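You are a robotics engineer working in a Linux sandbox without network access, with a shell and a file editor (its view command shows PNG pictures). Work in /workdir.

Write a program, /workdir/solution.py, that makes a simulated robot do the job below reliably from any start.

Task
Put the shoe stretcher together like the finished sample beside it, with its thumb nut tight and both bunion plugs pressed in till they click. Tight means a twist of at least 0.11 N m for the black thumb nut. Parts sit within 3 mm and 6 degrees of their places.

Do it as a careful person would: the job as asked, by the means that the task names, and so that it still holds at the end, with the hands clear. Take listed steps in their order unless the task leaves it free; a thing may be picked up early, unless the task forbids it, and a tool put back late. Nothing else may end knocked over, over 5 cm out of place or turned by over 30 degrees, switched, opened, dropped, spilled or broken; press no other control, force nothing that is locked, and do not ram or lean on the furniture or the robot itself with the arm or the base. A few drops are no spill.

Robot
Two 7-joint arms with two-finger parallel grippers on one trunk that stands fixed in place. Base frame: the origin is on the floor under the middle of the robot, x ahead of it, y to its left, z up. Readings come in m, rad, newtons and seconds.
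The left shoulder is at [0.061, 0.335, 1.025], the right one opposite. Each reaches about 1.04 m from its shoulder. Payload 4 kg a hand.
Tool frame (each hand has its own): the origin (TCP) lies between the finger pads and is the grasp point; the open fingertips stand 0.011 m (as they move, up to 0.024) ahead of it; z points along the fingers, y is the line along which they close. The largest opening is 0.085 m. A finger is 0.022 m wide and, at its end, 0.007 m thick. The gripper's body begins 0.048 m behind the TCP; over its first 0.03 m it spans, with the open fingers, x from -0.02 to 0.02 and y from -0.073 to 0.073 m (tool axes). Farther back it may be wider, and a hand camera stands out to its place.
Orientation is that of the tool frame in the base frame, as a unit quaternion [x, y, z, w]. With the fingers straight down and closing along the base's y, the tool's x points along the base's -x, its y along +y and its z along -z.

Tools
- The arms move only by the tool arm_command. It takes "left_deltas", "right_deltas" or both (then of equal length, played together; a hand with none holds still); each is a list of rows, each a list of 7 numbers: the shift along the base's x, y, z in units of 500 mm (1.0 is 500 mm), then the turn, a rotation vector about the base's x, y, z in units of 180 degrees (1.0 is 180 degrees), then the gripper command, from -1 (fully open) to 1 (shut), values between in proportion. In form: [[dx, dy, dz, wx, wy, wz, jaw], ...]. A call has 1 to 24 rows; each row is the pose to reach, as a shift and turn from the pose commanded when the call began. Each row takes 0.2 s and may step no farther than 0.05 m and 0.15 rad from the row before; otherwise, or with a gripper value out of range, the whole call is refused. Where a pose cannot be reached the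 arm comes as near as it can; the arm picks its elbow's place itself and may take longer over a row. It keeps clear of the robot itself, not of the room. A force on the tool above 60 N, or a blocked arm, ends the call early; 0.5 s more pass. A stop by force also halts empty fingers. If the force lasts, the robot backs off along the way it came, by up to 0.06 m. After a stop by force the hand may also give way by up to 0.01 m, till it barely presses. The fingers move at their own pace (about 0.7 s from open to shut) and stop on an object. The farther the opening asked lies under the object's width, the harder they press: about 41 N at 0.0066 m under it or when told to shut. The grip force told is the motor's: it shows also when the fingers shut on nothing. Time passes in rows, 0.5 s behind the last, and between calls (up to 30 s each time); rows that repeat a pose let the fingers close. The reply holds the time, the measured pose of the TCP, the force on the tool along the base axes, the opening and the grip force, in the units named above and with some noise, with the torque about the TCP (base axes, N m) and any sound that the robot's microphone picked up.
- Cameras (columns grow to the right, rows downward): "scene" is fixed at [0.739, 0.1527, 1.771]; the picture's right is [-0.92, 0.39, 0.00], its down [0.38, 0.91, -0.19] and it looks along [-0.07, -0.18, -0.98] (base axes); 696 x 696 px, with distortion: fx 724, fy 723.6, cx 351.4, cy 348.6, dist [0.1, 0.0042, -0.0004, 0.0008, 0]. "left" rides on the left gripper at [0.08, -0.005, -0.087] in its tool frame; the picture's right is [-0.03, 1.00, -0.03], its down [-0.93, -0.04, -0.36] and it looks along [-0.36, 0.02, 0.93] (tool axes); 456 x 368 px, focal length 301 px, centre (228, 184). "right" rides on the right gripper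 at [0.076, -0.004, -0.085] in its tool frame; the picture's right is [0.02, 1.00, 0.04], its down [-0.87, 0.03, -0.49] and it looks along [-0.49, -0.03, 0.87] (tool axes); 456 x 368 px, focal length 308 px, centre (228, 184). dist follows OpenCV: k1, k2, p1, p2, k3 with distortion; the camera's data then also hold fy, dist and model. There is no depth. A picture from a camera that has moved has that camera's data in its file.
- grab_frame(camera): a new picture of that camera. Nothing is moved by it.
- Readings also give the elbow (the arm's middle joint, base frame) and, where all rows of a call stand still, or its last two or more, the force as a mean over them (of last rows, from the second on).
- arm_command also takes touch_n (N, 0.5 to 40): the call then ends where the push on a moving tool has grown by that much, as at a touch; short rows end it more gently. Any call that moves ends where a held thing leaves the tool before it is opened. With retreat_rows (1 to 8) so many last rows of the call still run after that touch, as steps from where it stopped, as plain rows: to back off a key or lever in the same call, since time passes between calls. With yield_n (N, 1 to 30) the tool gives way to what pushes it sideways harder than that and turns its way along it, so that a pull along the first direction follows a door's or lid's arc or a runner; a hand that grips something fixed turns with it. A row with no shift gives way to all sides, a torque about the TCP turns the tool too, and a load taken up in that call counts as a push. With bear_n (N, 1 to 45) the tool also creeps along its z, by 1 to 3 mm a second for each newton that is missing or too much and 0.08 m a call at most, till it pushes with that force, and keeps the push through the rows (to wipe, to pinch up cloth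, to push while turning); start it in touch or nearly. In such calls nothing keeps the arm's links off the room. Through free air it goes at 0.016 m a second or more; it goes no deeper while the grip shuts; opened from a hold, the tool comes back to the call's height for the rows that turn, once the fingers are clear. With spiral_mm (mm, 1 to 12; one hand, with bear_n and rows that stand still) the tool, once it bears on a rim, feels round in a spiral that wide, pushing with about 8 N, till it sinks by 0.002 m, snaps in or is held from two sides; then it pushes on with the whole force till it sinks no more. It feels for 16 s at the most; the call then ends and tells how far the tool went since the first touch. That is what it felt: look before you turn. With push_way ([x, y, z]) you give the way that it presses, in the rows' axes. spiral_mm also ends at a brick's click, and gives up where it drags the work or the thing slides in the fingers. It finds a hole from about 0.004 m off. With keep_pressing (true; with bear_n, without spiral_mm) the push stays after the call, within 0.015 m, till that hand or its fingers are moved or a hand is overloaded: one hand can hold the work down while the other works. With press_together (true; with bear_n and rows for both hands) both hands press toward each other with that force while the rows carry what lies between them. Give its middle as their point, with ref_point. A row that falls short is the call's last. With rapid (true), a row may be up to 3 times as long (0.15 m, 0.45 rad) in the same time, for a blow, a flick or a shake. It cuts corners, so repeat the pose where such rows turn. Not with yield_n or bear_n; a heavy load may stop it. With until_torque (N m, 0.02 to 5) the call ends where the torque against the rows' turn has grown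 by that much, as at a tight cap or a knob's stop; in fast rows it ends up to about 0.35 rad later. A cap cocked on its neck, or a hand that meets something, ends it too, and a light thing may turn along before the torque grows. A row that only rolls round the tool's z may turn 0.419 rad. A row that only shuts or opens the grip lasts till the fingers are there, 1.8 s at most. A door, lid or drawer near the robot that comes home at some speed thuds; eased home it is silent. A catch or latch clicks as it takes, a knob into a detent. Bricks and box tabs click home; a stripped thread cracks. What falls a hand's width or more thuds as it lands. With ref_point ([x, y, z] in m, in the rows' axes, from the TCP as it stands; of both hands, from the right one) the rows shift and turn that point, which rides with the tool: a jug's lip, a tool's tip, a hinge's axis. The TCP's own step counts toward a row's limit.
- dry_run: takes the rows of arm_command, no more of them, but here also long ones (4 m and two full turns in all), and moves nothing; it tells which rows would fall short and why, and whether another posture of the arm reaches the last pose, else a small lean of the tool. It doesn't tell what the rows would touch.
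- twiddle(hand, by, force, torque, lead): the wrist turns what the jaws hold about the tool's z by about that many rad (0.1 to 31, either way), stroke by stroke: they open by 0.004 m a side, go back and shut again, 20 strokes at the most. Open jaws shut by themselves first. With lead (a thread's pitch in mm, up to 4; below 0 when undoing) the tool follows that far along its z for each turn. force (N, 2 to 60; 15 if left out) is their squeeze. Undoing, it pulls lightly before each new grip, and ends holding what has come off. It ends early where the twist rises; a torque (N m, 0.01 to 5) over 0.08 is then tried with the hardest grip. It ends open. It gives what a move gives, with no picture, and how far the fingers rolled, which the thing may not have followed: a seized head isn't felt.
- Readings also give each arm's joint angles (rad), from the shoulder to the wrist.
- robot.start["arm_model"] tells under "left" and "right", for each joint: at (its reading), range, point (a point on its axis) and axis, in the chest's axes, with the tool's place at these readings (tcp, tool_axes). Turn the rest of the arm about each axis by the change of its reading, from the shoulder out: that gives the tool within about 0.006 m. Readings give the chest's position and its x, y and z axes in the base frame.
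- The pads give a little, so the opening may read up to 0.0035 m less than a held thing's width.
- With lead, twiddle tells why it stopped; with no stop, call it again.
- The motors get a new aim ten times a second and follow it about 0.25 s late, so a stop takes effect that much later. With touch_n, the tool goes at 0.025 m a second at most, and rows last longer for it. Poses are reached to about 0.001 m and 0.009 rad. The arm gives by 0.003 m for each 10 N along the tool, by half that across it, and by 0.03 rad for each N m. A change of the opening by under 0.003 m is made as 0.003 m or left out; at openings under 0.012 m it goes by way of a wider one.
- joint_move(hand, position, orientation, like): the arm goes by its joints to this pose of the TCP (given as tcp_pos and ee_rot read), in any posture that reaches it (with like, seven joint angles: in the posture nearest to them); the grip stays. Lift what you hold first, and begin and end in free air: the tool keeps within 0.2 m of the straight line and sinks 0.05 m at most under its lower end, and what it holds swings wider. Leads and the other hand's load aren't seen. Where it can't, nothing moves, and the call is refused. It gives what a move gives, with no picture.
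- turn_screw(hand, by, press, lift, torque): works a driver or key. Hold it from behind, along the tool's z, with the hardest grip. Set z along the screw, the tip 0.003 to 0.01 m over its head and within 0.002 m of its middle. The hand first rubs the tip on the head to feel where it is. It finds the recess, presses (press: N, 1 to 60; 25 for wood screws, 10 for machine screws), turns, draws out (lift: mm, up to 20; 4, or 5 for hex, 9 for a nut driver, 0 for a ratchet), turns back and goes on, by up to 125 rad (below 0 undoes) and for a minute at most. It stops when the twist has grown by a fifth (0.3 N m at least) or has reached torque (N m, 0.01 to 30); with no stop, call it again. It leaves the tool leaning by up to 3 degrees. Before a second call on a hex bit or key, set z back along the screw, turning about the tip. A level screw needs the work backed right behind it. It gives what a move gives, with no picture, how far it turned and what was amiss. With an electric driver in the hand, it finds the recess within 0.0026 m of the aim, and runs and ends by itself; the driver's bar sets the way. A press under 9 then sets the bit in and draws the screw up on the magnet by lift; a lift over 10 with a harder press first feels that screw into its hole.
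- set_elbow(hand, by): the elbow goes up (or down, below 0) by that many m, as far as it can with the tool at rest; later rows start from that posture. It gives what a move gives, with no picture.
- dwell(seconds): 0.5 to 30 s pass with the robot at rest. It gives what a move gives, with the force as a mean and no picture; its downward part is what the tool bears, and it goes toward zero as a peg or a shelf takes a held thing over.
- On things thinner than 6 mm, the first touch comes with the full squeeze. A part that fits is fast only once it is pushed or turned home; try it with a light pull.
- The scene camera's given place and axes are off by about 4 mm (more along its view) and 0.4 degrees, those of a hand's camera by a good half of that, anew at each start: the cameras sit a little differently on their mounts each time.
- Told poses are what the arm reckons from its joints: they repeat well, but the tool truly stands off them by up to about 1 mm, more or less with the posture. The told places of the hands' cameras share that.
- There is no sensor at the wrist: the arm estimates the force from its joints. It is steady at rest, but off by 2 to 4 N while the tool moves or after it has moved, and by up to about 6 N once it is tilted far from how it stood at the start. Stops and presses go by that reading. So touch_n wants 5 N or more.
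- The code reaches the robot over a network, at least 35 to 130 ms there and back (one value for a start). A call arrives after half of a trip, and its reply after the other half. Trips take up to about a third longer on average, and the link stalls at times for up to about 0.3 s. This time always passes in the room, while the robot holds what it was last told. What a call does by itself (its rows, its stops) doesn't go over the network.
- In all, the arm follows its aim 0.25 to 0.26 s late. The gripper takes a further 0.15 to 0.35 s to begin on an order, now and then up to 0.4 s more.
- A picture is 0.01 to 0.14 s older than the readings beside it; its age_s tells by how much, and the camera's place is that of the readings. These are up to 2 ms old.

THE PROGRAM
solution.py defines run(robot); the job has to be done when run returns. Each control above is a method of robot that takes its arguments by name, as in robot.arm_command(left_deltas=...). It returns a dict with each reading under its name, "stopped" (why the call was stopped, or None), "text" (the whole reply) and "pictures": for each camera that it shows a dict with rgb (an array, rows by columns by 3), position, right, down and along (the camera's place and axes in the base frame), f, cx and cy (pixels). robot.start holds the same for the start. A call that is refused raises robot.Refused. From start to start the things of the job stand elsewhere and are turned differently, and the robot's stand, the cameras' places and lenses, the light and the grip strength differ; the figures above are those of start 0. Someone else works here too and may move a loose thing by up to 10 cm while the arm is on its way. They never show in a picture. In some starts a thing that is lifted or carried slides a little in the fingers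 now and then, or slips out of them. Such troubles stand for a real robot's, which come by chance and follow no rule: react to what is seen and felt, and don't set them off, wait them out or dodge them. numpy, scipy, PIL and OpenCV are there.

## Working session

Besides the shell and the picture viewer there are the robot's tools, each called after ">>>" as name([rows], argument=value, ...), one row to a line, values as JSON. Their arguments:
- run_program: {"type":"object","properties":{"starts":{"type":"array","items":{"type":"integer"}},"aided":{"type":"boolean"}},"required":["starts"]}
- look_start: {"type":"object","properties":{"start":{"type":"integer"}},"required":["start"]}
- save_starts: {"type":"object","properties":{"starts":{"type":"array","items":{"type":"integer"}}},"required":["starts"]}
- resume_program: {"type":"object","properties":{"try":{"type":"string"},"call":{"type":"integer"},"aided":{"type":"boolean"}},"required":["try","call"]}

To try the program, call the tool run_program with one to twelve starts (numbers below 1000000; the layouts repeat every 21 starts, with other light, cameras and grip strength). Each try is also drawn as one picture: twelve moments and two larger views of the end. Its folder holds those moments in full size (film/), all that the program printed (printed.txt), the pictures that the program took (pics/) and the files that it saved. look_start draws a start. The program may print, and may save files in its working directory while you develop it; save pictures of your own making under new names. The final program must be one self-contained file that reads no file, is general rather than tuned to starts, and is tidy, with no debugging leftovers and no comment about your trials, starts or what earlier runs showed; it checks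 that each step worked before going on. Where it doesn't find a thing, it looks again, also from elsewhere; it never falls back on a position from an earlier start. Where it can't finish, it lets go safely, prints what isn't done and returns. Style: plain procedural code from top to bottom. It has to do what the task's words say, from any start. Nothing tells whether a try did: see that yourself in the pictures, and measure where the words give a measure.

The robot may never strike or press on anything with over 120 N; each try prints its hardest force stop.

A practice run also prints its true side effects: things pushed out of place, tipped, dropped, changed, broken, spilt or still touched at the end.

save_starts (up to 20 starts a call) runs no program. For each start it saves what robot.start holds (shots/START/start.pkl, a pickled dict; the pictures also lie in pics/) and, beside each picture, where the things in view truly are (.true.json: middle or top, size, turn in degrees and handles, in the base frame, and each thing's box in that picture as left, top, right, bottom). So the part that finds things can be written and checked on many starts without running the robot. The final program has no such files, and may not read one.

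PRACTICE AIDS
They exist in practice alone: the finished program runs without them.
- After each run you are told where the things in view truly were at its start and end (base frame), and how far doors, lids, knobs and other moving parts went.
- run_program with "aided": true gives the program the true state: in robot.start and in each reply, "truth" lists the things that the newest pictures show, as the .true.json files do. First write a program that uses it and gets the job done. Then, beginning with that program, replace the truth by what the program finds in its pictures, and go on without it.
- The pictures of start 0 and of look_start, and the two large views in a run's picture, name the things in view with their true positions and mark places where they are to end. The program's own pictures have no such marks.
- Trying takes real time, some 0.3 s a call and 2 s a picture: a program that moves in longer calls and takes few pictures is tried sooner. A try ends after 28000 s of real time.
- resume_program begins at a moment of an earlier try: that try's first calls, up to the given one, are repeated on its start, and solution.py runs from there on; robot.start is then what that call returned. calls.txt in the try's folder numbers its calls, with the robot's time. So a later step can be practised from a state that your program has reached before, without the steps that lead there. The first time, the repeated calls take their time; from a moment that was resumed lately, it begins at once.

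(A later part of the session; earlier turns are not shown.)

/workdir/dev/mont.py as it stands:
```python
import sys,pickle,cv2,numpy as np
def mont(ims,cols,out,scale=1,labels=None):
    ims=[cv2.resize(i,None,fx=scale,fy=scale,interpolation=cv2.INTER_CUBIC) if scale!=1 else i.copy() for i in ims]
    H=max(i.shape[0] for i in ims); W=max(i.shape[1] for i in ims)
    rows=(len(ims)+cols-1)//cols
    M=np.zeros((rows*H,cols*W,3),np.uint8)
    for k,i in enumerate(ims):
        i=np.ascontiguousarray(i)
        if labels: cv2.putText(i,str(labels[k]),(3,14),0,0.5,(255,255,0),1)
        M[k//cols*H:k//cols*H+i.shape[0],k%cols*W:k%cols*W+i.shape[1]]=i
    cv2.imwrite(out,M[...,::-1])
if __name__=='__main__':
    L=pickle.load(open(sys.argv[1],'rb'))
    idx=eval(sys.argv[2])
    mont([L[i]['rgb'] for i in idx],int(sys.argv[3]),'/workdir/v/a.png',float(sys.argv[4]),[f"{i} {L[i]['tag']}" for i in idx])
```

```bash
cd /workdir && cat dev/l.sh; cat dev/trace.py; cat dev/common.py; cat dev/hook.py
```

```text
#!/bin/bash
# l.sh RUN_START [from-pattern] [lines] [width]
d=$(ls -d /workdir/runs/*start$1 | tail -1); sed -n "/${2:-.}/,\$p" $d/dev.txt | head -${3:-1000} | sed 's/-> None //; s/\([^ ]\)  */\1 /g; s/\[ /[/g; s/ \]/]/g; s/\([^0-9]\)0\.\([0-9]\)/\1.\2/g; s/-*0\. /0 /g; s/vs truth/T/; s/ toe block//; s/ block//; s/ real=[0-9]*//' | cut -c1-${4:-200}

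# ================= tracing
import traceback
DEV.update(depth=0, fits=[], t0=time.time())
def brief(a):
    if isinstance(a, np.ndarray) and a.shape == (4, 4): return show(a)
    if isinstance(a, (str, bool, np.bool_, int)) or a is None: return str(a)
    if isinstance(a, (float, np.floating)): return f'{a:.4g}'
    if isinstance(a, tuple): return '(' + ', '.join(brief(x) for x in a[:4]) + ')'
    if isinstance(a, dict) and 'width' in a: return f"G<{show(a['T'])} c{a['cost']:.1f} o{a.get('opening', 0) * 1000:.0f}>"
    return '.'
_fit = fit
def fit(views, shape, start, *a, **k):
    r = _fit(views, shape, start, *a, **k); DEV['fits'].append((views, shape, start, r)); del DEV['fits'][:-400]
    return r
def truth_note(name, T):
    try:
        Ts = [truth_pose(name, DEV['truth'], k) for k in range(sum('plug' in t['name'] for t in DEV['truth']) if name in PLUGS else 1)]
        X = min(Ts, key=lambda X: apart(X, T)); return ' vs truth ' + str(np.round((middle(name, T) - middle(name, X)) * 1000, 1))
    except Exception: return ''
def traced(fn, quiet=False):
    f = globals()[fn]
    def g(*a, **k):
        head = ' ' * DEV['depth'] + f'{fn}({", ".join(x for x in map(brief, a) if x != ".")})'
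        if not quiet: print(f'{head} #{DEV["calls"]} t={STATE.get("readings", {}).get("clock")} real={time.time() - DEV["t0"]:.0f}')
        DEV['depth'] += 1; DEV['fits'] = []; before = dict(PLACE); held = dict(HELD)
        if fn in ('fit_part', 'tighten_nut'):
            pickle.dump(({k: v for k, v in STATE.items() if k not in ('robot', 'readings')}, PLACE, HELD), open(f'state{DEV["calls"]:04d}.pkl', 'wb'))
        r = 'RAISED'
        try:
            r = f(*a, **k); return r
        finally:
            DEV['depth'] -= 1; fits = DEV['fits']; note = ''
            if fn in ('measure', 'off_seat', 'check_hold', 'sight_spindle', 'take') and fits:
                if fn == 'off_seat': fits = fits[-4:] if a[0] != BRIDGE else fits[-12:]
                views, shape, start, (T, share, gr, _) = fits[0] if fn == 'take' else max(fits, key=lambda x: x[3][3])
                if fn == 'check_hold': views, shape, start, (_, share, gr, _) = fits[0]; T = views[0]['tool'] @ HELD[a[0]][1]
                note = f' share {share:.2f} moved {show(inv(start) @ T)}' + truth_note(SPINDLE if fn == 'sight_spindle' else HELD[a[0]][0] if fn == 'check_hold' else [x for x in a if isinstance(x, str)][-1], T)
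                DEV['n'] += 1; note += f' o{DEV["n"]:03d}'
                cv2.imwrite(f'o{DEV["n"]:03d}_{fn}.jpg', np.hstack([overlay(v, [(shape, T)]) for v in (views if fn in ('off_seat',) else views[-1:])])[..., ::-1], [1, 80])
            if fn in ('find', 'forget_moved', 'note_missing'):
                note = ''.join(f' -{n}' for n in before if n not in PLACE) + ''.join(f' +{n} {np.round(PLACE[n][:2, 3] * 1000)}' for n in PLACE if n not in before and fn != 'find')
            if note or r is not None: print(f'{head if quiet else " " * DEV["depth"] + fn} -> {brief(r)}{note}')
    globals()[fn] = g
for fn in 'size_up fit_part tighten_nut inspect take put_on lay_down slide_spindle press_home straighten off_seat clear_hands'.split(): traced(fn)
for fn in 'measure check_hold sight_spindle forget_moved note_missing plan_slide plan_stopover press try_twist'.split(): traced(fn, True)
_lower = lower
def lower(hand, goal, force):
    f0 = reading(hand, 'ft_force'); r = _lower(hand, goal, force)
    print(' ' * DEV['depth'] + f'lower {force}N -> {r} left {np.round((tool(hand) - goal)[:3, 3] * 1000, 1)} dF {np.round(reading(hand, "ft_force") - f0, 1)} #{DEV["calls"]}')
    return r
_aim = aim
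def aim(hand, target):
    g = _aim(hand, target); print('   miss', np.round(PLACE[SPINDLE][:3, :3].T @ ((tool(hand) - g) @ HELD[hand][1])[:3, 3] / MM, 1)); return g
_follow = follow
def follow(hand, poses):
    try: return _follow(hand, poses)
    except Trouble:
        print('  FOLLOW', hand, 'at', show(tool(hand)), np.round(posture(hand, tool(hand)), 2), 'goal', show(poses[-1]), np.round(posture(hand, poses[-1]), 2), reading(hand, 'joint angles')); raise
def call(control, **a):
    r = _call(control, **a); DEV['calls'] += 1
    if r.get('truth'): DEV['truth'] = r['truth']
    if control in ('twiddle', 'joint_move') or 'heard' in r['text'] or (r.get('stopped') and 'touch_n' not in a):
        h = a.get('hand') or ('left' if 'left_deltas' in a else 'right')
        print(f'   #{DEV["calls"]} {control} {h} {show(tool(h))} F{reading(h, "ft_force")} M{reading(h, "ft_torque")} q{reading(h, "joint angles")}', [l[:150] for l in r['text'].split('\n') if not l.startswith(('left', 'right', 'chest', 'clock'))])
    if control == 'arm_command':
        d = a.get('right_deltas') or a.get('left_deltas')
        if len(d) in (2, 3) and min(abs(d[-1][5] * PI + .03), abs(d[-1][5] * PI + .06)) < .0005: print('   stroke', reading('right', 'ft_torque')[2], reading('left', 'ft_force'))
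    return r
_run = run
def run(robot):
    try: _run(robot)
    except Exception: print(traceback.format_exc())
    print('END calls', DEV['calls'], 'clock', STATE['readings']['clock'], 'real', round(time.time() - DEV['t0']))
    lines = open('dev.txt').read().split('\n')
    builtins.print('\n'.join(l[:110] for l in lines if l.startswith(('Not done', 'The shoe', 'END', 'Traceback')) or l.split(':')[0] in ['survey', 'tightening', *SEAT]))
import sys,json,pickle,time,glob; sys.path[:0]=['/workdir/dev']
exec(''.join(open(f).read() for f in sorted(glob.glob('/workdir/src/*.py')))+open('/workdir/dev/hook.py').read())
print=builtins.print
from mont import mont
def shot(s):
    st=pickle.load(open(f'/workdir/shots/{s}/start.pkl','rb')); T={}
    for c in ('scene','left','right'):
        for t in json.load(open(f'/workdir/shots/{s}/pics/000_{c}.true.json'))['things']: T[(t['name'],tuple(t['centre']))]=t
    return st,list(T.values())
from PIL import Image
def load_state(run, n=None):
    f = sorted(glob.glob(f'/workdir/runs/{run}/state*.pkl'))[0] if n is None else f'/workdir/runs/{run}/state{n:04d}.pkl'
    S, P, H = pickle.load(open(f, 'rb')); STATE.update({'tumbled':set(),**S}); PLACE.clear(); HELD.clear(); HELD.update(H)
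    make_shapes(S['size']); set_built(S['built']); PLACE.update(P)
def pic(run, n, width=0.085):
    f = glob.glob(f'/workdir/runs/{run}/pics/{n:03d}_*.png')[0]; hand = f[:-4].split('_')[-1]
    p = {k: np.array(v) if isinstance(v, list) else v for k, v in json.load(open(f[:-4] + '.json')).items()}; p['rgb'] = np.array(Image.open(f).convert('RGB'))
    if hand == 'scene': return make_view(p, STATE['scene error'] @ told_camera(p))
    T = told_camera(p) @ inv(STATE['told mount'][hand]); fingers = moved(finger_shape(width) + knuckle_shape(width), T)
    return dict(make_view(p, T @ STATE['mount'][hand]), tool=T, fingers=fingers, cover=fingers)
import re
def pics_between(run, a, b):
    grabs = [int(l.split()[0]) for l in open(f'/workdir/runs/{run}/calls.txt') if 'grab_frame' in l]
    files = [int(f.split('/')[-1].split('_')[0]) for f in glob.glob(f'/workdir/runs/{run}/pics/*.png')]
    return [f for c, f in zip(grabs, sorted(n for n in files if n)) if a < c <= b]
def state_before(run, c):
    load_state(run, max(n for n in (int(f[-8:-4]) for f in glob.glob(f'/workdir/runs/{run}/state*.pkl')) if n <= c))

# ================= dev hooks
import pickle, time, os
np.set_printoptions(precision=4, suppress=True, linewidth=220)
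DEV = dict(n=0, truth={}, log=[], calls=0)
import builtins
def print(*a, **k):
    with open('dev.txt', 'a') as f: builtins.print(*a, file=f)
TRUTH_OFF = {'long toe block': ('long toe block', shift(5.0e-3, -9.95e-3)), 'short toe block': ('short toe block', shift(9.27e-3, 9.97e-3)),
             'spindle': ('stretcher spindle', shift(61.7e-3)), 'heel block': ('heel block', shift()), 'bridge plate': ('brass bridge plate', shift()),
             'thumb nut': ('black thumb nut', shift())}
def truth_pose(name, truth, k=0):
    if 'plug' in name:
        t = [t for t in truth if 'plug' in t['name']][k]
        return shift(*t['centre']) @ turn(z=np.radians(t['yaw'])) @ turn(x=np.radians(t['tilt'])) @ shift(z=-3.1e-3)
    n, off = TRUTH_OFF[name]
    t = [t for t in truth if t['name'] == n][0]
    return shift(*t['centre'][:2], t['foot_top_z'][0]) @ turn(z=np.radians(t['yaw'])) @ off
def show(T):
    return f'{np.round(T[:3, 3] * 1000, 1)} r{np.round(np.degrees(rotvec(T)), 1)}'
def overlay(view, items, z=2):
    im = cv2.resize(view['rgb'], None, fx=z, fy=z, interpolation=cv2.INTER_CUBIC)
    for shape, T in items:
        m = match_edges(view, shape, T, 1)
        if m:
            for u, off, w in zip(project(view, m[0]), m[2], m[3]):
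                cv2.circle(im, tuple(int(v) for v in np.round(((u + .5) * z - .5) * 8)), 7, (0, 255, 255) if abs(off) < 1 and w > 0.3 else (255, 0, 0), -1, cv2.LINE_AA, 3)
    return im
def dump(view, items, tag):
    DEV['n'] += 1
    cv2.imwrite(f'o{DEV["n"]:03d}_{tag.replace(" ", "_")}.jpg', overlay(view, items)[..., ::-1])
_call = call
def call(control, **a):
    r = _call(control, **a)
    DEV['calls'] += 1
    if r.get('truth'): DEV['truth'] = r['truth']
    opts = {k: v for k, v in a.items() if 'deltas' not in k}
    if control != 'grab_frame' and (opts or r['stopped'] or 'sound' in r['text'] or 'heard' in r['text']):
        h = a.get('hand') or [k for k in a if 'deltas' in k][0][:-7] if control != 'dwell' else 'right'
        extra = [l for l in r['text'].split('\n') if not l.startswith(('left', 'right', 'chest', 'clock'))]
        print(f'   #{DEV["calls"]} t={r.get("clock")} {control} {opts} {h} {show(tool(h))} F{reading(h, "ft_force")} M{reading(h, "ft_torque")} w{reading(h, "gripper_width")}', [e[:260] for e in extra])
    return r
```

```bash
cd /workdir && cat src/50_plan.py
```

```text
# ---------------------------------------------------------------- keeping clear of things

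RELIEF_CORNER, RELIEF_CELLS = np.array([0.3, -0.75]), (1500, 800)     # a cell is a millimetre wide
BERTH = 8 * MM


def make_relief(without=()):
    """Two maps of the heights on the table: a close one for the fingers, one with a berth for all else."""
    heights = np.full(RELIEF_CELLS, ground(np.zeros(3)), np.float32)
    beyond = [solid(prism(np.add(rounded(*half, 1), centre), 0, 100), 1) for half, centre in
              (((700, 100), (0, 360)), ((100, 150), (-560, 150)), ((100, 150), (560, 150)))]
    for piece in shapes_of(set(PLACE) - set(without)) + moved(beyond, PLACE[BOARD]):
        if 'planes' in piece:
            cells = (piece['v'][:, :2] - RELIEF_CORNER) / MM
            low, high = np.maximum(cells.min(0).astype(int), 0), np.maximum(cells.max(0).astype(int) + 2, 0)
            window = heights[low[1]:high[1], low[0]:high[0]]
            if window.size:
                under = np.zeros(window.shape, np.float32)
                paint(under, cells - low)
                rows, columns = np.nonzero(under)
                roof = piece['planes'][piece['planes'][:, 2] > 0.3]
                tops = -(((np.c_[columns, rows] + low) * MM + RELIEF_CORNER) @ roof[:, :2].T + roof[:, 3]) / roof[:, 2]
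                window[rows, columns] = np.maximum(window[rows, columns], tops.min(1))
    return np.array([cv2.dilate(heights, np.ones((3, 3))), cv2.dilate(heights, np.ones((15, 15))) + BERTH])


def heights_under(relief, layer, points):
    cells = np.clip((points[..., 1::-1] - RELIEF_CORNER[::-1]) / MM + 0.5, 0, np.subtract(RELIEF_CELLS, 1)).astype(int)
    return relief[layer, cells[..., 0], cells[..., 1]]


def fill(boxes, gap):
    """Points that fill boxes, which are given in mm by their ranges in x, y and z."""
    return MM * np.array([point for box in boxes for point in itertools.product(
        *(np.linspace(low, high, int(abs(high - low) / gap) + 2) for low, high in box))])


@functools.lru_cache(None)
def hand_points(width, opening):
    """Points of a hand that shuts from an opening onto a width (mm), and the map that each one goes by."""
    tip, half = tip_lead(width * MM) / MM, opening / 2
    pad = [((-x, x), (width / 2, half + 6.6), (tip - back, tip - front)) for x, back, front in ((11, 37, 4.5), (9.5, 2, 1.4), (6.3, 1, 0))]
    finger = fill(pad + [((-7.5, 7.5), (half + 10, half + 13.5), (tip - 44, tip - 6))], 4)
    wide = half / 4 + 65
    body = fill([((-14, 14), (-half - 30, half + 30), (tip - 60, tip - 48)), ((-20, 20), (-wide, wide), (-85, -60)),
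                 ((-38, 38), (-38, 38), (-340, -90)), ((-57, 100), (-28, 28), (-120, -83)),
                 ((-40, 75), (-55, 55), (-160, -138))], 15)
    return np.vstack([finger, finger * [1, -1, 1], body]), np.repeat([0, 1], [2 * len(finger), len(body)])


def safe_levels(hand, poses, relief, opening=0.0):
    """For each pose, the height from which the hand, also opened that far, and its load are well clear of everything."""
    width = float(reading(hand, 'gripper_width'))
    points = hand_points(round(width / MM), round(max(width, opening) / MM))[0]
    if hand in HELD:
        points = np.vstack([points, put(HELD[hand][1], corners(HELD[hand][0]))])
    return np.array([T[2, 3] + 6 * MM + np.max(heights_under(relief, 1, put(T, points)) - put(T, points)[:, 2]) for T in poses])


def travel(hand, goal):
    """Goes to the goal, or as near over it as is safe. A load is carried low; an empty hand passes over everything."""
    now, relief = tool(hand), make_relief()
    goal = shift(z=max(safe_levels(hand, [goal], relief)[0] - goal[2, 3], 0)) @ goal
    path = [now] + line_to(hand, goal, 0.02 if hand in HELD else 0.035, 4)
    levels = maximum_filter1d(safe_levels(hand, path, relief), 13)[::4]
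    if (hand not in HELD or SPINDLE not in PLACE) and norm((goal - now)[:2, 3]) > 0.1:
        levels = np.maximum(levels, PLACE[BOARD][2, 3] + 0.11)
    rows = np.arange(len(levels))
    levels = np.max(levels - 0.012 * np.abs(rows - rows[:, None]), 1)
    path = [shift(z=max(level - T[2, 3], 0)) @ T for T, level in zip(path[::4], levels)]
    if apart(path[0], now) > 2 * MM:
        move(hand, path[0], 0.02)
    follow(hand, path[1:])
    if apart(path[-1], goal) > 2 * MM:
        move(hand, goal, 0.012)


# ---------------------------------------------------------------- choosing grasps

def pinch(point, yaw, pitch, width, cost, roll=0.0):
    """A grasp from above whose pads reach down to that point (mm)."""
    T = shift(*np.multiply(point, STATE['size'] * MM)) @ shift(z=(4.9 + width / 2 * abs(roll)) * MM) @ turn(z=yaw) @ DOWN
    width *= STATE['size'] * MM
    T = T @ turn(y=pitch) @ turn(x=roll) @ shift(6 * MM * np.sign(pitch), 0, 4.9 * MM - tip_lead(width))
    return dict(T=T, width=width + abs(roll) * 0.012, cost=cost + abs(pitch) + 8 * abs(roll), square=roll == 0)


def plug_grasps():
    """Grasps of a plug's head from all round."""
    size = STATE['size'] * MM
    # The tool's pitch from the dome, and how far the head's middle is from the pad's middle line and from its tip (mm).
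    holds = [(0, 0, 3.5), (0.4, 3, 3), (2.35, 0, 3.5), (-2.35, 0, 3.5), (2.35, -4, 6), (2.35, 4, 6), (-2.35, -4, 6), (-2.35, 4, 6)]
    for lean, offset, side in itertools.product((0.42, 0.34, 0.26, 0, -0.35), (6, 4, 2, 0, -6), (1, -1)):
        depth = 4.87 + (7.75 * size / MM - 5.8 - 6.1 * abs(np.sin(lean)) - offset * np.sin(lean)) / np.cos(lean)
        holds += [(side * (PI / 2 - lean), side * offset, depth)] * int(depth > 2.9)
    grasps = []
    for pitch, offset, depth in holds:
        T = shift(z=4.5 * size) @ DOWN @ turn(y=pitch) @ shift(offset * MM, 0, depth * MM - tip_lead(15 * size))
        grasps.append(dict(T=T, width=15.5 * size, cost=1 - 0.15 * depth, square=True))
    return grasps


def turning_grasps(centre, widths, yaws):
    """Slanting grasps from four sides, with which a block can be turned from one face onto another."""
    grasps = [(k, pinch((0, 0, -7), yaw, 0.8, widths[k % 2], 1)) for k, yaw in itertools.product(range(4), yaws)]
    return [dict(grasp, T=shift(*np.multiply(centre, STATE['size'] * MM)) @ turn(x=k * PI / 2) @ grasp['T']) for k, grasp in grasps]


def rough_grasps(name):
    """Grasps from straight above that take a thing just as it lies."""
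    grasps, T = [], PLACE[name]
    for yaw, offset in itertools.product(np.arange(24) * PI / 12, (0, 6, -6)):
        frame = inv(T) @ shift(*middle(name, T)) @ turn(z=yaw) @ DOWN
        across = put(inv(frame), corners(name))[:, 1]
        width = np.ptp(across)
        if width < 0.066:
            grasps.append(dict(T=frame @ shift(offset * MM, across.min() + width / 2, 6 * MM - tip_lead(width)),
                               width=width, cost=abs(offset) / 6 + 100 * width, square=False))
    return grasps


def grasps_of(name):
    """Ways to take a thing: the tool's pose in its frame, its width there, a cost, and whether the hold is square."""
    halves, pitches, each = (0, PI), (0, 0.3, -0.3, 0.55, -0.55), itertools.product
    if name in TOES:
        return [pinch((x, 10 * TOES[name][0], z), yaw, pitch, 37, abs(x + 8) / 25 + z / 40, roll)
                for (x, z), yaw, pitch, roll in each(((-8, 6), (-8, 15), (-28, 8), (10, 5), (6, 11)), halves, pitches,
                                                     (0, 0.25, -0.25, 0.45, -0.45))
                ] + turning_grasps((-46, 6 * TOES[name][0], 18), (34.5, 40), (0,))
    if name == HEEL:
        return [pinch(point, yaw + across, pitch, width, cost) for (point, across, width, cost), yaw, pitch in
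                each((((8, 0, 25), 0, 51.5, 0), ((0, 0, 33), PI / 2, 47.6, 0.6)), halves, pitches)
                ] + turning_grasps((4, 0, 28), (51.5, 49.6), halves)
    if name == BRIDGE:
        return [pinch((0, 0, 1.5), yaw + across, pitch, width, cost) for (across, width, cost), yaw, pitch in
                each(((PI / 2, 24.4, 0), (0, 44, 0.3)), halves, pitches + (0.8, -0.8))]
    if name == NUT:
        return [pinch((0, 0, z), 0, pitch, 24.7, z / 5) for z, pitch in each((2, 5), pitches + (0.8, -0.8))]
    if name == SPINDLE:
        return [pinch((x, 0, 10), yaw, pitch, 7, 0) for x, yaw, pitch in each((-48, -70), halves, pitches)]
    return plug_grasps()


def grasp_costs(hand, poses, grasps, relief=None, spare=4 * MM):
    """What each grasp (columns) costs with the thing at each pose (rows); endless where the hand cannot go.

    With a relief, the hand must be clear of it with that much opening to spare.
    """
    tools = np.reshape(poses, (-1, 1, 4, 4)) @ np.reshape([grasp['T'] for grasp in grasps], (-1, 4, 4))
    costs = strain(hand, tools) + [grasp['cost'] for grasp in grasps] + np.where(tools[..., 2, 2] > -0.2, np.inf, 0)
    if relief is not None:
        for row, column in np.argwhere(np.isfinite(costs)):
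            width = grasps[column]['width']
            points, layers = hand_points(round(width / MM), round((width + spare) / MM))
            points = put(tools[row, column], points)
            if np.any(points[:, 2] < heights_under(relief, layers, points) + 0.3 * MM):
                costs[row, column] = np.inf
    return costs


def symmetries(name):
    count = 24 if name in PLUGS + (NUT,) else 2 if name == BRIDGE else 1
    return np.array([turn(z=a) for a in np.arange(count) * 2 * PI / count])


def ways_to_take(hand, name, grasps):
    """Those of the grasps that are open to the hand where the thing lies, each with its pose and the opening to come with."""
    T, relief = PLACE[name], make_relief([name])
    hover = put(T, SHAPE[name][0]['v'])[:, 2].min() - heights_under(relief, 0, middle(name, T))
    relief += hover if abs(hover) < 4 * MM else 0
    poses, ways = T @ symmetries(name), {}
    for spare, extra in ((7 * MM, 1.2), (12 * MM, 0.4), (18 * MM, 0)):
        costs = grasp_costs(hand, poses, grasps, relief, spare + 2 * MM) + extra
        for k, cost in enumerate(costs.min(0)):
            if cost < ways.get(k, {'cost': np.inf})['cost']:
                ways[k] = dict(grasps[k], pose=poses[costs[:, k].argmin()], opening=grasps[k]['width'] + spare, cost=cost)
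    return list(ways.values())


def seats(name):
    """The poses on the spindle in which a part may be let go."""
    return shift(z=LET_GO[name] * MM) @ seat(name) @ symmetries(name)


def best_carry(ways, poses, relief, spare=4 * MM):
    """The cheapest (hand, grasp, pose) that brings a thing to one of the poses, or None."""
    best, least = None, np.inf
    for hand, grasps in ways.items():
        costs = grasp_costs(hand, poses, grasps, relief, spare)
        if costs.min(initial=np.inf) < least:
            row, column = np.unravel_index(costs.argmin(), costs.shape)
            best, least = (hand, grasps[column], poses[row]), costs.min()
    return best


def least_costs(ways, poses):
    """For each pose of a thing, the cost of the cheapest of these grasps, by the arms' reach alone."""
    return np.min([grasp_costs(hand, poses, grasps).min(1, initial=np.inf) for hand, grasps in ways.items()], 0)


def square(grasps):
    return [grasp for grasp in grasps if grasp['square']]


def ways_to_seat(hand, name):
    """The grasps with which the hand could put the part on the spindle."""
    grasps = square(grasps_of(name))
    costs = grasp_costs(hand, PLACE[SPINDLE] @ seats(name), grasps, make_relief([name])).min(0)
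    return [dict(grasp, cost=cost) for grasp, cost in zip(grasps, costs) if np.isfinite(cost)]


def footprint(points, margin):
    """Points that cover the ground under these, and a margin round it."""
    hull = ConvexHull(points[:, :2]).equations
    cover = grid(0.3, 0.3, 6 * MM).reshape(-1, 3)
    return cover[np.max(cover[:, :2] @ hull[:, :2].T + hull[:, 2], 1) < margin]


def on_board(points, border):
    return np.all(np.abs(put(inv(PLACE[BOARD]), points))[:, :2] < corners(BOARD).max(0)[:2] - border)


def is_free(points, relief):
    return heights_under(relief, 1, points).max() < PLACE[BOARD][2, 3] + BERTH + 2 * MM


def usual_face(name):
    return turn(y=PI / 2 if name in PLUGS else 0)


def off_the_ground(ways, poses):
    """Those of the grasps that keep the hand above z = 0 with the thing at one of the poses."""
    def lowest(grasp):
        points = hand_points(round(grasp['width'] / MM), round(grasp['width'] / MM) + 4)[0]
        return max(put(T @ grasp['T'], points)[:, 2].min() for T in poses)
    return {hand: [grasp for grasp in grasps if lowest(grasp) > 0.3 * MM] for hand, grasps in ways.items()}


def plan_stopover(name, face, near, ways, onward=None):
    """(hand, grasp, pose) that lays a part, turned so, on a free spot of the board where an onward grasp can take it."""
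    lying = resting(name, face)
    relief, under = make_relief([name]), footprint(put(lying, corners(name)), 10 * MM)
    spots = np.array([PLACE[BOARD] @ shift(*point) for point in grid(0.33, 0.13, 0.025).reshape(-1, 3)])
    spots = (spots[:, None] @ [turn(z=a) for a in np.arange(12) * PI / 6]).reshape(-1, 4, 4)
    border, rolls = 0.025 if name in PLUGS else 0, symmetries(name)[::12]
    poses = [T @ lying @ roll for T in spots if on_board(put(T, under), border) and is_free(put(T, under), relief) for roll in rolls]
    costs = least_costs(off_the_ground(ways, shift(z=2 * MM) @ lying @ rolls), poses) + [4 * apart(T, near) for T in poses]
    if onward:
        costs += least_costs(off_the_ground(onward, lying @ rolls), poses).reshape(-1, len(rolls)).min(1).repeat(len(rolls))
    for k in np.argsort(costs)[:min(np.isfinite(costs).sum(), 600)]:
        carry = best_carry(ways, [shift(z=2 * MM) @ poses[k]], relief)
        if carry and (not onward or best_carry(onward, poses[k] @ rolls, relief, 24 * MM)):
            return carry[:2] + (poses[k],)
    return None


def plan_carry(name):
    """The next carry (hand, grasp, pose) that brings a loose part nearer to its seat, or None, and whether it ends there."""
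    now, onward = PLACE[name], {hand: ways_to_seat(hand, name) for hand in SIDE}
    ways = {hand: ways_to_take(hand, name, grasps_of(name)) for hand in SIDE}
    direct = best_carry({hand: square(ways[hand]) for hand in SIDE}, PLACE[SPINDLE] @ seats(name), make_relief([name]))
    if direct:
        return direct, True
    usual, any_way = usual_face(name), dict.fromkeys(SIDE, square(grasps_of(name)))
    useful = off_the_ground(any_way, resting(name, usual) @ symmetries(name)[::12])
    carry = plan_stopover(name, usual, now, ways, onward)
    if abs(tilt(now) - tilt(usual)) > 0.3:
        carry = carry or plan_stopover(name, usual, now, ways, useful)
        if name in TOES or name == HEEL:
            carry = carry or plan_stopover(name, turn(y=PI / 2 if name == HEEL else -PI / 2), now, ways, useful)
    if not carry:
        ways = {hand: ways_to_take(hand, name, rough_grasps(name)) for hand in SIDE}
        for further in (onward, useful, any_way):
            carry = carry or plan_stopover(name, now, now, ways, further)
    return carry, False


def upright_grasps(point, width, lean=0.0):
    """Poses of a hand that stands straight over a point of the spindle, or leans that far, with its fingertips there."""
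    return [pinch(np.subtract(point, 6 * np.sign(pitch) * (turn(z=yaw) @ DOWN)[:3, 0]), yaw, pitch, width, 2 * abs(np.sign(pitch)))
            for yaw, pitch in itertools.product(np.arange(12) * PI / 6, {0, lean, -lean})]


def knob_grasps():
    """Poses of a hand that stands round the knob and leans away from the nut."""
    width = 38.2 * STATE['size'] * MM
    knob = shift(*np.multiply(KNOB, STATE['size'] * MM))
    return [dict(T=knob @ turn(x=roll) @ turn(y=-lean) @ turn(z=yaw) @ DOWN @ shift(z=8 * MM - tip_lead(width)),
                 width=width, cost=4 * abs(roll) + 2 * abs(lean - 0.5))
            for roll, lean, yaw in itertools.product((0, 0.2, -0.2), (0.3, 0.5, 0.7), (0, PI))]


def nut_and_knob_hands():
    return ('right', 'left') if PLACE[SPINDLE][1, 0] < 0 else ('left', 'right')


def plan_cage():
    """(hand, grasp, pose) with which the knob is held while the nut is turned."""
    return best_carry({nut_and_knob_hands()[1]: knob_grasps()}, [PLACE[SPINDLE]], make_relief([SPINDLE]), 0.014)


def reach_costs(name, poses, relief):
    """For each pose of the spindle, how hard it is to reach that part's seat; endless where the seat is not over bare board."""
    level = [grasp for grasp in square(grasps_of(name)) if grasp['T'][2, 2] < -0.8]
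    if name in PLUGS:
        costs = least_costs(dict.fromkeys(SIDE, upright_grasps(SEAT[name] + 30 * UP, 0)), poses)
    elif name == NUT:
        hand, helper = nut_and_knob_hands()
        costs = least_costs({hand: upright_grasps(SEAT[NUT] + 15 * UP, 25)}, poses) + least_costs({helper: knob_grasps()}, poses)
    else:
        costs = least_costs(dict.fromkeys(SIDE, level), poses @ seat(name))
    under = footprint(corners(name), 4 * MM)
    bare = [on_board(home[None, :3, 3], 6 * MM) and heights_under(relief, 0, put(home, under)).max() < home[2, 3] + 3 * MM
            for home in poses @ seat(name)]
    return np.where(bare, costs, np.inf)


def workable(name):
    """Whether that part can be put on, pressed home or tightened with the spindle where it lies."""
    return (np.isfinite(reach_costs(name, PLACE[SPINDLE][None], make_relief([name, SPINDLE]))[0])
            and (name in STATE['built'] or any(ways_to_seat(hand, name) for hand in SIDE)) and (name != NUT or bool(plan_cage())))


def places_for_spindle(name, ways, relief):
    """Ways to shift the spindle and swing it about its knob, each as a row of poses, the most promising for that part first."""
    pivot, steps = shift(KNOB[0] * STATE['size'] * MM), np.arange(-11, 12)
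    offsets = 2.2 * MM * steps * np.abs(steps)
    moves = np.array(list(itertools.product(offsets[3:-3], offsets, (0, 0.1, -0.1, 0.2, -0.2, 0.33, -0.33, 0.5, -0.5))))
    poses = np.array([shift(x, y) @ PLACE[SPINDLE] @ pivot @ turn(z=a) @ inv(pivot) for x, y, a in moves])
    costs = least_costs(ways, poses) + norm(moves * [4, 4, 1], axis=1) + reach_costs(name, poses, relief)
    costs += np.where(norm(poses[:, :3, 3] - PLACE[SPINDLE][:3, 3], axis=1) < 0.015, np.inf, 0)
    costs += sum(np.minimum(reach_costs(part, poses, relief), 3) for part in SEAT if part not in STATE['built'])
    finished, outline = footprint(corners(SAMPLE), 7 * MM)[::3], ConvexHull(corners(SAMPLE)[:, :2]).equations
    costs += [8 * np.mean(np.abs(heights_under(relief, 1, put(T, finished)) - BERTH - PLACE[BOARD][2, 3]) > 3 * MM) for T in poses]
    for part in set(PLACE) & set(SEAT):
        points = inv(poses) @ PLACE[part] @ np.insert(corners(part)[::5], 3, 1, 1).T
        gaps = (outline @ points[:, [0, 1, 3]]).max(1).min(1)
        costs += (6 if part == name else 1.5) * np.exp(-np.maximum(gaps, 0) / 0.02)
    now = PLACE[SPINDLE] @ pivot
    for k in np.argsort(costs)[:np.isfinite(costs).sum()]:
        if on_board((poses[k] @ pivot)[None, :3, 3], 5 * MM) or not moves[k, :2].any():
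            yield costs[k], [shift(x, y) @ now @ turn(z=a) @ inv(pivot) for x, y, a in np.linspace(0, 1, 21)[:, None] * moves[k]]


def plan_slide(name):
    """(hand, grasp, poses) that get the spindle to where that part, and if possible all the rest, can be worked on.

    It is slid through these poses. Only a bare spindle that is hemmed in is lifted; then there is a single pose.
    """
    now, relief = PLACE[SPINDLE], make_relief([SPINDLE])
    ways = {hand: ways_to_take(hand, SPINDLE, grasps_of(SPINDLE)) for hand in SIDE}
    body = np.vstack([np.linspace(a, b, int(norm(b - a) / (5 * MM)) + 1, endpoint=False)
                      for piece in SHAPE[SPINDLE] for a, b in zip(piece['a'], piece['b'])])
    lift, worth_sliding = None, np.inf
    for cost, stages in places_for_spindle(name, ways, relief):
        if cost > worth_sliding:
            break
        overlap = [np.max(heights_under(relief, 0, put(T, body)) - put(T, body)[:, 2]) for T in stages]
        plan = None
        if max(overlap) < max(overlap[0], 3 * MM) + MM:
            for hand, grasps in ways.items():
                worst = grasp_costs(hand, stages[::2], grasps, relief).max(0)
                plan = (hand, grasps[worst.argmin()], stages) if np.isfinite(worst).any() else plan
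        carry = not (plan or lift or STATE['built']) and overlap[-1] < 3 * MM and best_carry(ways, stages[-1:], relief)
        PLACE[SPINDLE] = stages[-1]
        works = (plan or carry) and workable(name)
        PLACE[SPINDLE] = now
        if works and plan:
            return plan
        if works:
            lift, worth_sliding = carry[:2] + (stages[-1:],), cost + 3
    return lift
```

```bash
cd /workdir && dev/l.sh 5 fit_part 45 260; echo ======; dev/l.sh 11 . 30 220; echo =====; dev/l.sh 6 fit_part 30 220
```

```text
fit_part(long) #16 t=48.1
 inspect(long) #17 t=48.1
  measure(long) -> ([779.8 -284. 723.9] r[0 0 76.3], .8726, 1) share .88 moved [-1.9 1.6 -.1] r[-.1 -.2 -.2] T [1.8 .5 3.] o006
 inspect -> .
 take(right, long, G<[-7.9 9.9 29.] r[0 180 0.] c1.2 o55>) #23 t=60.6
  lower 8N -> False left [-.1 -.5 -1.1] dF [0 .3 1.3] #34
 take share .97 moved [-.6 1.3 -.7] r[0 0 .4] T [1.5 .2 2.2] o007
 put_on(right, [55.2 14.3 2.8] r[0 0 0.]) #36 t=85.0
  check_hold(right) share .93 moved [0 .1 -1.3] r[-.1 -.1 -.3] T [.6 -.8 1.8] o008
  check_hold(right) share .35 moved [-3.5 0 -2.6] r[-1.3 20.1 .8] T [1.6 .2 24.6] o009
  sight_spindle(long) share .80 moved [2.1 -1.3 -.9] r[0 0 .1] T [1.1 -1.1 2.3] o010
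  FOLLOW right at [740.4 -124.1 830.] r[127.1 116.7 -9.7] [.74 1.78 1.15] goal [741.5 -120.3 830.] r[121.3 110.7 -19.6] [.76 1.84 1.11] [.361 1.428 -.848 .019 1.007 1.758 1.134]
 put_on -> RAISED
fit_part -> RAISED
long: the right arm fell short
clear_hands() #45 t=98.1
 plan_stopover(long, [0 0 0.] r[0 0 0.], [779.8 -284. 723.9] r[0 0 76.3]) -> (right, G<[-15.5 9.1 28.4] r[.6 160.1 2.2] c.0 o0>, [779.8 -292.5 724.2] r[0 0 -30.9])
 lay_down(right, [779.8 -292.5 724.2] r[0 0 -30.9]) #45 t=98.1
  lower 6N -> False left [.3 -.4 2.8] dF [-.7 -1.1 4.8] #48
fit_part(long) #52 t=113.2
 inspect(long) #53 t=113.2
  measure(long) -> ([780.3 -292.9 723.7] r[0 0 -30.6], .7905, 1) share .86 moved [.3 .2 -.1] r[.2 -.4 .4] T [1. .2 2.9] o011
  measure(long) -> ([780.3 -292.9 723.7] r[0 0 -30.6], .7882, 1) share .86 moved [.7 -.2 -.2] r[.3 -.5 .2] T [1. .2 2.9] o012
 inspect -> .
 plan_stopover(long, [0 0 0.] r[0 0 0.], [780.3 -292.9 723.7] r[0 0 -30.6]) -> (right, G<[-7.6 9.9 30.] r[178. 0 26.9] c.5 o55>, [724.7 -264.7 724.2] r[0 0 -60.9])
 take(right, long, G<[-7.6 9.9 30.] r[178. 0 26.9] c.5 o55>) #60 t=121.4
  lower 8N -> False left [.1 .1 0.] dF [-.2 -.2 -1.] #73
 take share .92 moved [-.3 -.8 .1] r[0 0 -.2] T [1.4 .7 2.8] o013
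 lay_down(right, [724.7 -264.7 724.2] r[0 0 -60.9]) #75 t=145.7
  lower 6N -> True left [.4 .2 2.2] dF [-.8 -.1 2.] #77
fit_part -> False
fit_part(long) #80 t=155.0
 inspect(long) #84 t=164.9
  measure(long) -> ([726.6 -264.5 724.3] r[0 0 -60.4], .9569, 1) share .97 moved [.7 1.6 .8] r[.5 -.2 .2] T [2.8 .8 3.3] o014
 inspect -> .
 take(right, long, G<[-7.9 9.9 29.] r[0 180 0.] c.5 o55>) #91 t=173.6
  lower 8N -> False left [0 .3 .2] dF [-.8 -1.3 -.7] #103
 take share .87 moved [.4 -1. -.2] r[0 0 -.3] T [1.2 -.1 3.1] o015
 put_on(right, [55.2 14.3 2.8] r[0 0 -0.]) #105 t=192.8
  check_hold(right) share .96 moved [.2 .4 -.7] r[.3 -.2 .2] T [2. -.1 1.8] o016
  check_hold(right) share .37 moved [-4. -.2 -2.6] r[-1.5 21.4 .3] T [1.5 -.1 26.5] o017
  sight_spindle(long) share .76 moved [-2. 2.7 -.5] r[0 0 -.3] T [1.6 -1.6 1.8] o018
  FOLLOW right at [739.6 -124.9 829.] r[127.2 116. -10.2] [.74 1.78 1.14] goal [741.5 -120.6 830.4] r[121.2 109.9 -20.8] [.76 1.85 1.1] [.365 1.435 -1.121 .019 1.286 1.763 1.124]
 put_on -> RAISED
fit_part -> RAISED
======
size_up() #0 t=.0
 note_missing((spindle)) +sample [831. 108.] +label [771. 176.] +spindle [712. -89.] +long [720 -335.] +short toe [582. -306.] +heel block [704. 198.] +holder [570 -109.] +bridge plate [587. 132.] +thumb nut [522. -1.] +
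 inspect(spindle) #6 t=9.5
  measure(spindle) -> ([718.4 -92.2 734.3] r[0 0 -77.6], .2273, 1.019) share .23 moved [4.1 5.5 4.3] r[0 0 0.] T [-7.8 -1.9 -1.7] o001
  measure(spindle) -> ([726.7 -93.6 737.4] r[0 0 -77.3], .5661, 1.018) share .57 moved [-2.9 -5.8 7.4] r[0 0 .9] T [.1 -3.4 1.4] o002
 inspect -> .
 measure(spindle) -> ([725.9 -92.6 738.4] r[0 0 -77.2], .5935, 1.025) share .59 moved [-1.1 -.5 1.] r[0 0 .1] T [-.8 -2.5 2.4] o003
 measure(spindle) -> ([726.3 -92.2 737.4] r[0 0 -77.2], .604, 1.008) share .60 moved [-.3 .5 -1.] r[0 0 -.1] T [-.4 -2. 1.4] o004
 measure(spindle) -> ([726.4 -92.3 737.3] r[0 0 -77.2], .5989, 1.001) share .60 moved [.1 .1 -.1] r[0 0 0.] T [-.3 -2.1 1.3] o005
 note_missing((sample, label, holder)) +sample [843. 104.] +label [784. 172.] +long [735. -336.] +short toe [597. -307.] +heel block [717. 192.] +holder [585. -113.] +bridge plate [602. 127.] +thumb nut [540 -9.] +first 
fit_part(long) #15 t=32.6
 inspect(long) #16 t=32.6
  measure(long) -> ([733.5 -336.6 737.1] r[0 0 -155.], .9611, 1) share .96 moved [.1 0 0.] r[0 0 .1] T [.2 .5 1.1] o006
 inspect -> .
 slide_spindle(long) #22 t=45.5
  plan_slide(long) -> (right, G<[-49.6 0 35.8] r[0 -162.8 -0.] c1.1 o25>, .)
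  take(right, spindle, G<[-49.6 0 35.8] r[0 -162.8 -0.] c1.1 o25>) #22 t=45.5
  take -> RAISED share .43 moved [1.5 .4 -.9] r[0 0 -.4] T [.9 -3.4 .4] o007
 slide_spindle -> RAISED
fit_part -> RAISED
long: the spindle has been moved
clear_hands() #27 t=54.4
fit_part(long) #29 t=60.1
 inspect(long) #30 t=60.1
  measure(long) -> ([733.2 -336.6 737.1] r[0 0 -155.], .9642, 1) share .96 moved [.1 0 0.] r[0 0 .1] T [-.1 .5 1.1] o008
 inspect -> .
 slide_spindle(long) #36 t=66.8
  plan_slide(long) -> (right, G<[-49.6 0 35.8] r[0 -162.8 -0.] c1.1 o25>, .)
  take(right, spindle, G<[-49.6 0 35.8] r[0 -162.8 -0.] c1.1 o25>) #36 t=66.8
  take -> RAISED share .44 moved [1.7 .6 -.9] r[0 0 -.3] T [1.1 -3.5 .4] o009
=====
fit_part(long) #15 t=33.9
 inspect(long) #16 t=33.9
  measure(long) -> ([800.2 -342.6 724.7] r[0 0 74.8], .8939, 1) share .90 moved [-1.3 .2 -.3] r[-.1 .2 -.5] T [1.4 -.7 1.7] o006
 inspect -> .
 slide_spindle(long) #22 t=47.2
  plan_slide(long) -> (left, G<[-73.1 0 34.5] r[173.2 0 48.9] c1.0 o25>, .)
  take(left, spindle, G<[-73.1 0 34.5] r[173.2 0 48.9] c1.0 o25>) #22 t=47.2
   lower 8N -> False left [.7 .7 .1] dF [-.7 -.8 .2] #36
  take share .72 moved [.2 -1.7 -2.6] r[0 0 -.7] T [-1.1 1.8 -.6] o007
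fit_part -> False
fit_part(long) #40 t=83.4
 inspect(spindle) #43 t=89.3
  measure(spindle) -> ([698.9 -110.8 725.] r[.2 0 -90.], .5462, 1) share .55 moved [-.8 2.2 2.6] r[0 0 .8] T [1.8 2.8 2.1] o008
  measure(spindle) -> ([698.9 -110.8 725.] r[0 0 -90.], .546, 1) share .55 moved [-.1 .1 0.] r[0 0 -.1] T [1.9 2.9 2.] o009
 inspect -> RAISED
fit_part -> RAISED
long: the spindle is not where it seemed to be
clear_hands() #49 t=96.2
fit_part(long) #50 t=101.4
fit_part -> RAISED
long: the spindle is nowhere to be seen
clear_hands() #78 t=154.2
fit_part(long) #79 t=157.4
 note_missing((spindle, long)) +spindle [698. -111.]
 inspect(spindle) #80 t=157.4
  measure(spindle) -> ([698.8 -110.9 724.9] r[0 0 -90.], .5354, 1) share .54 moved [-.5 .5 -.1] r[0 0 .1] T [1.9 2.8 1.9] o010
  measure(spindle) -> ([698.9 -110.9 724.9] r[0 0 -90.], .5367, 1) share .54 moved [0 0 -0.] r[0 0 -0.] T [1.9 2.8 1.9] o011
 inspect -> RAISED
fit_part -> RAISED
long: the spindle is not where it seemed to be
```

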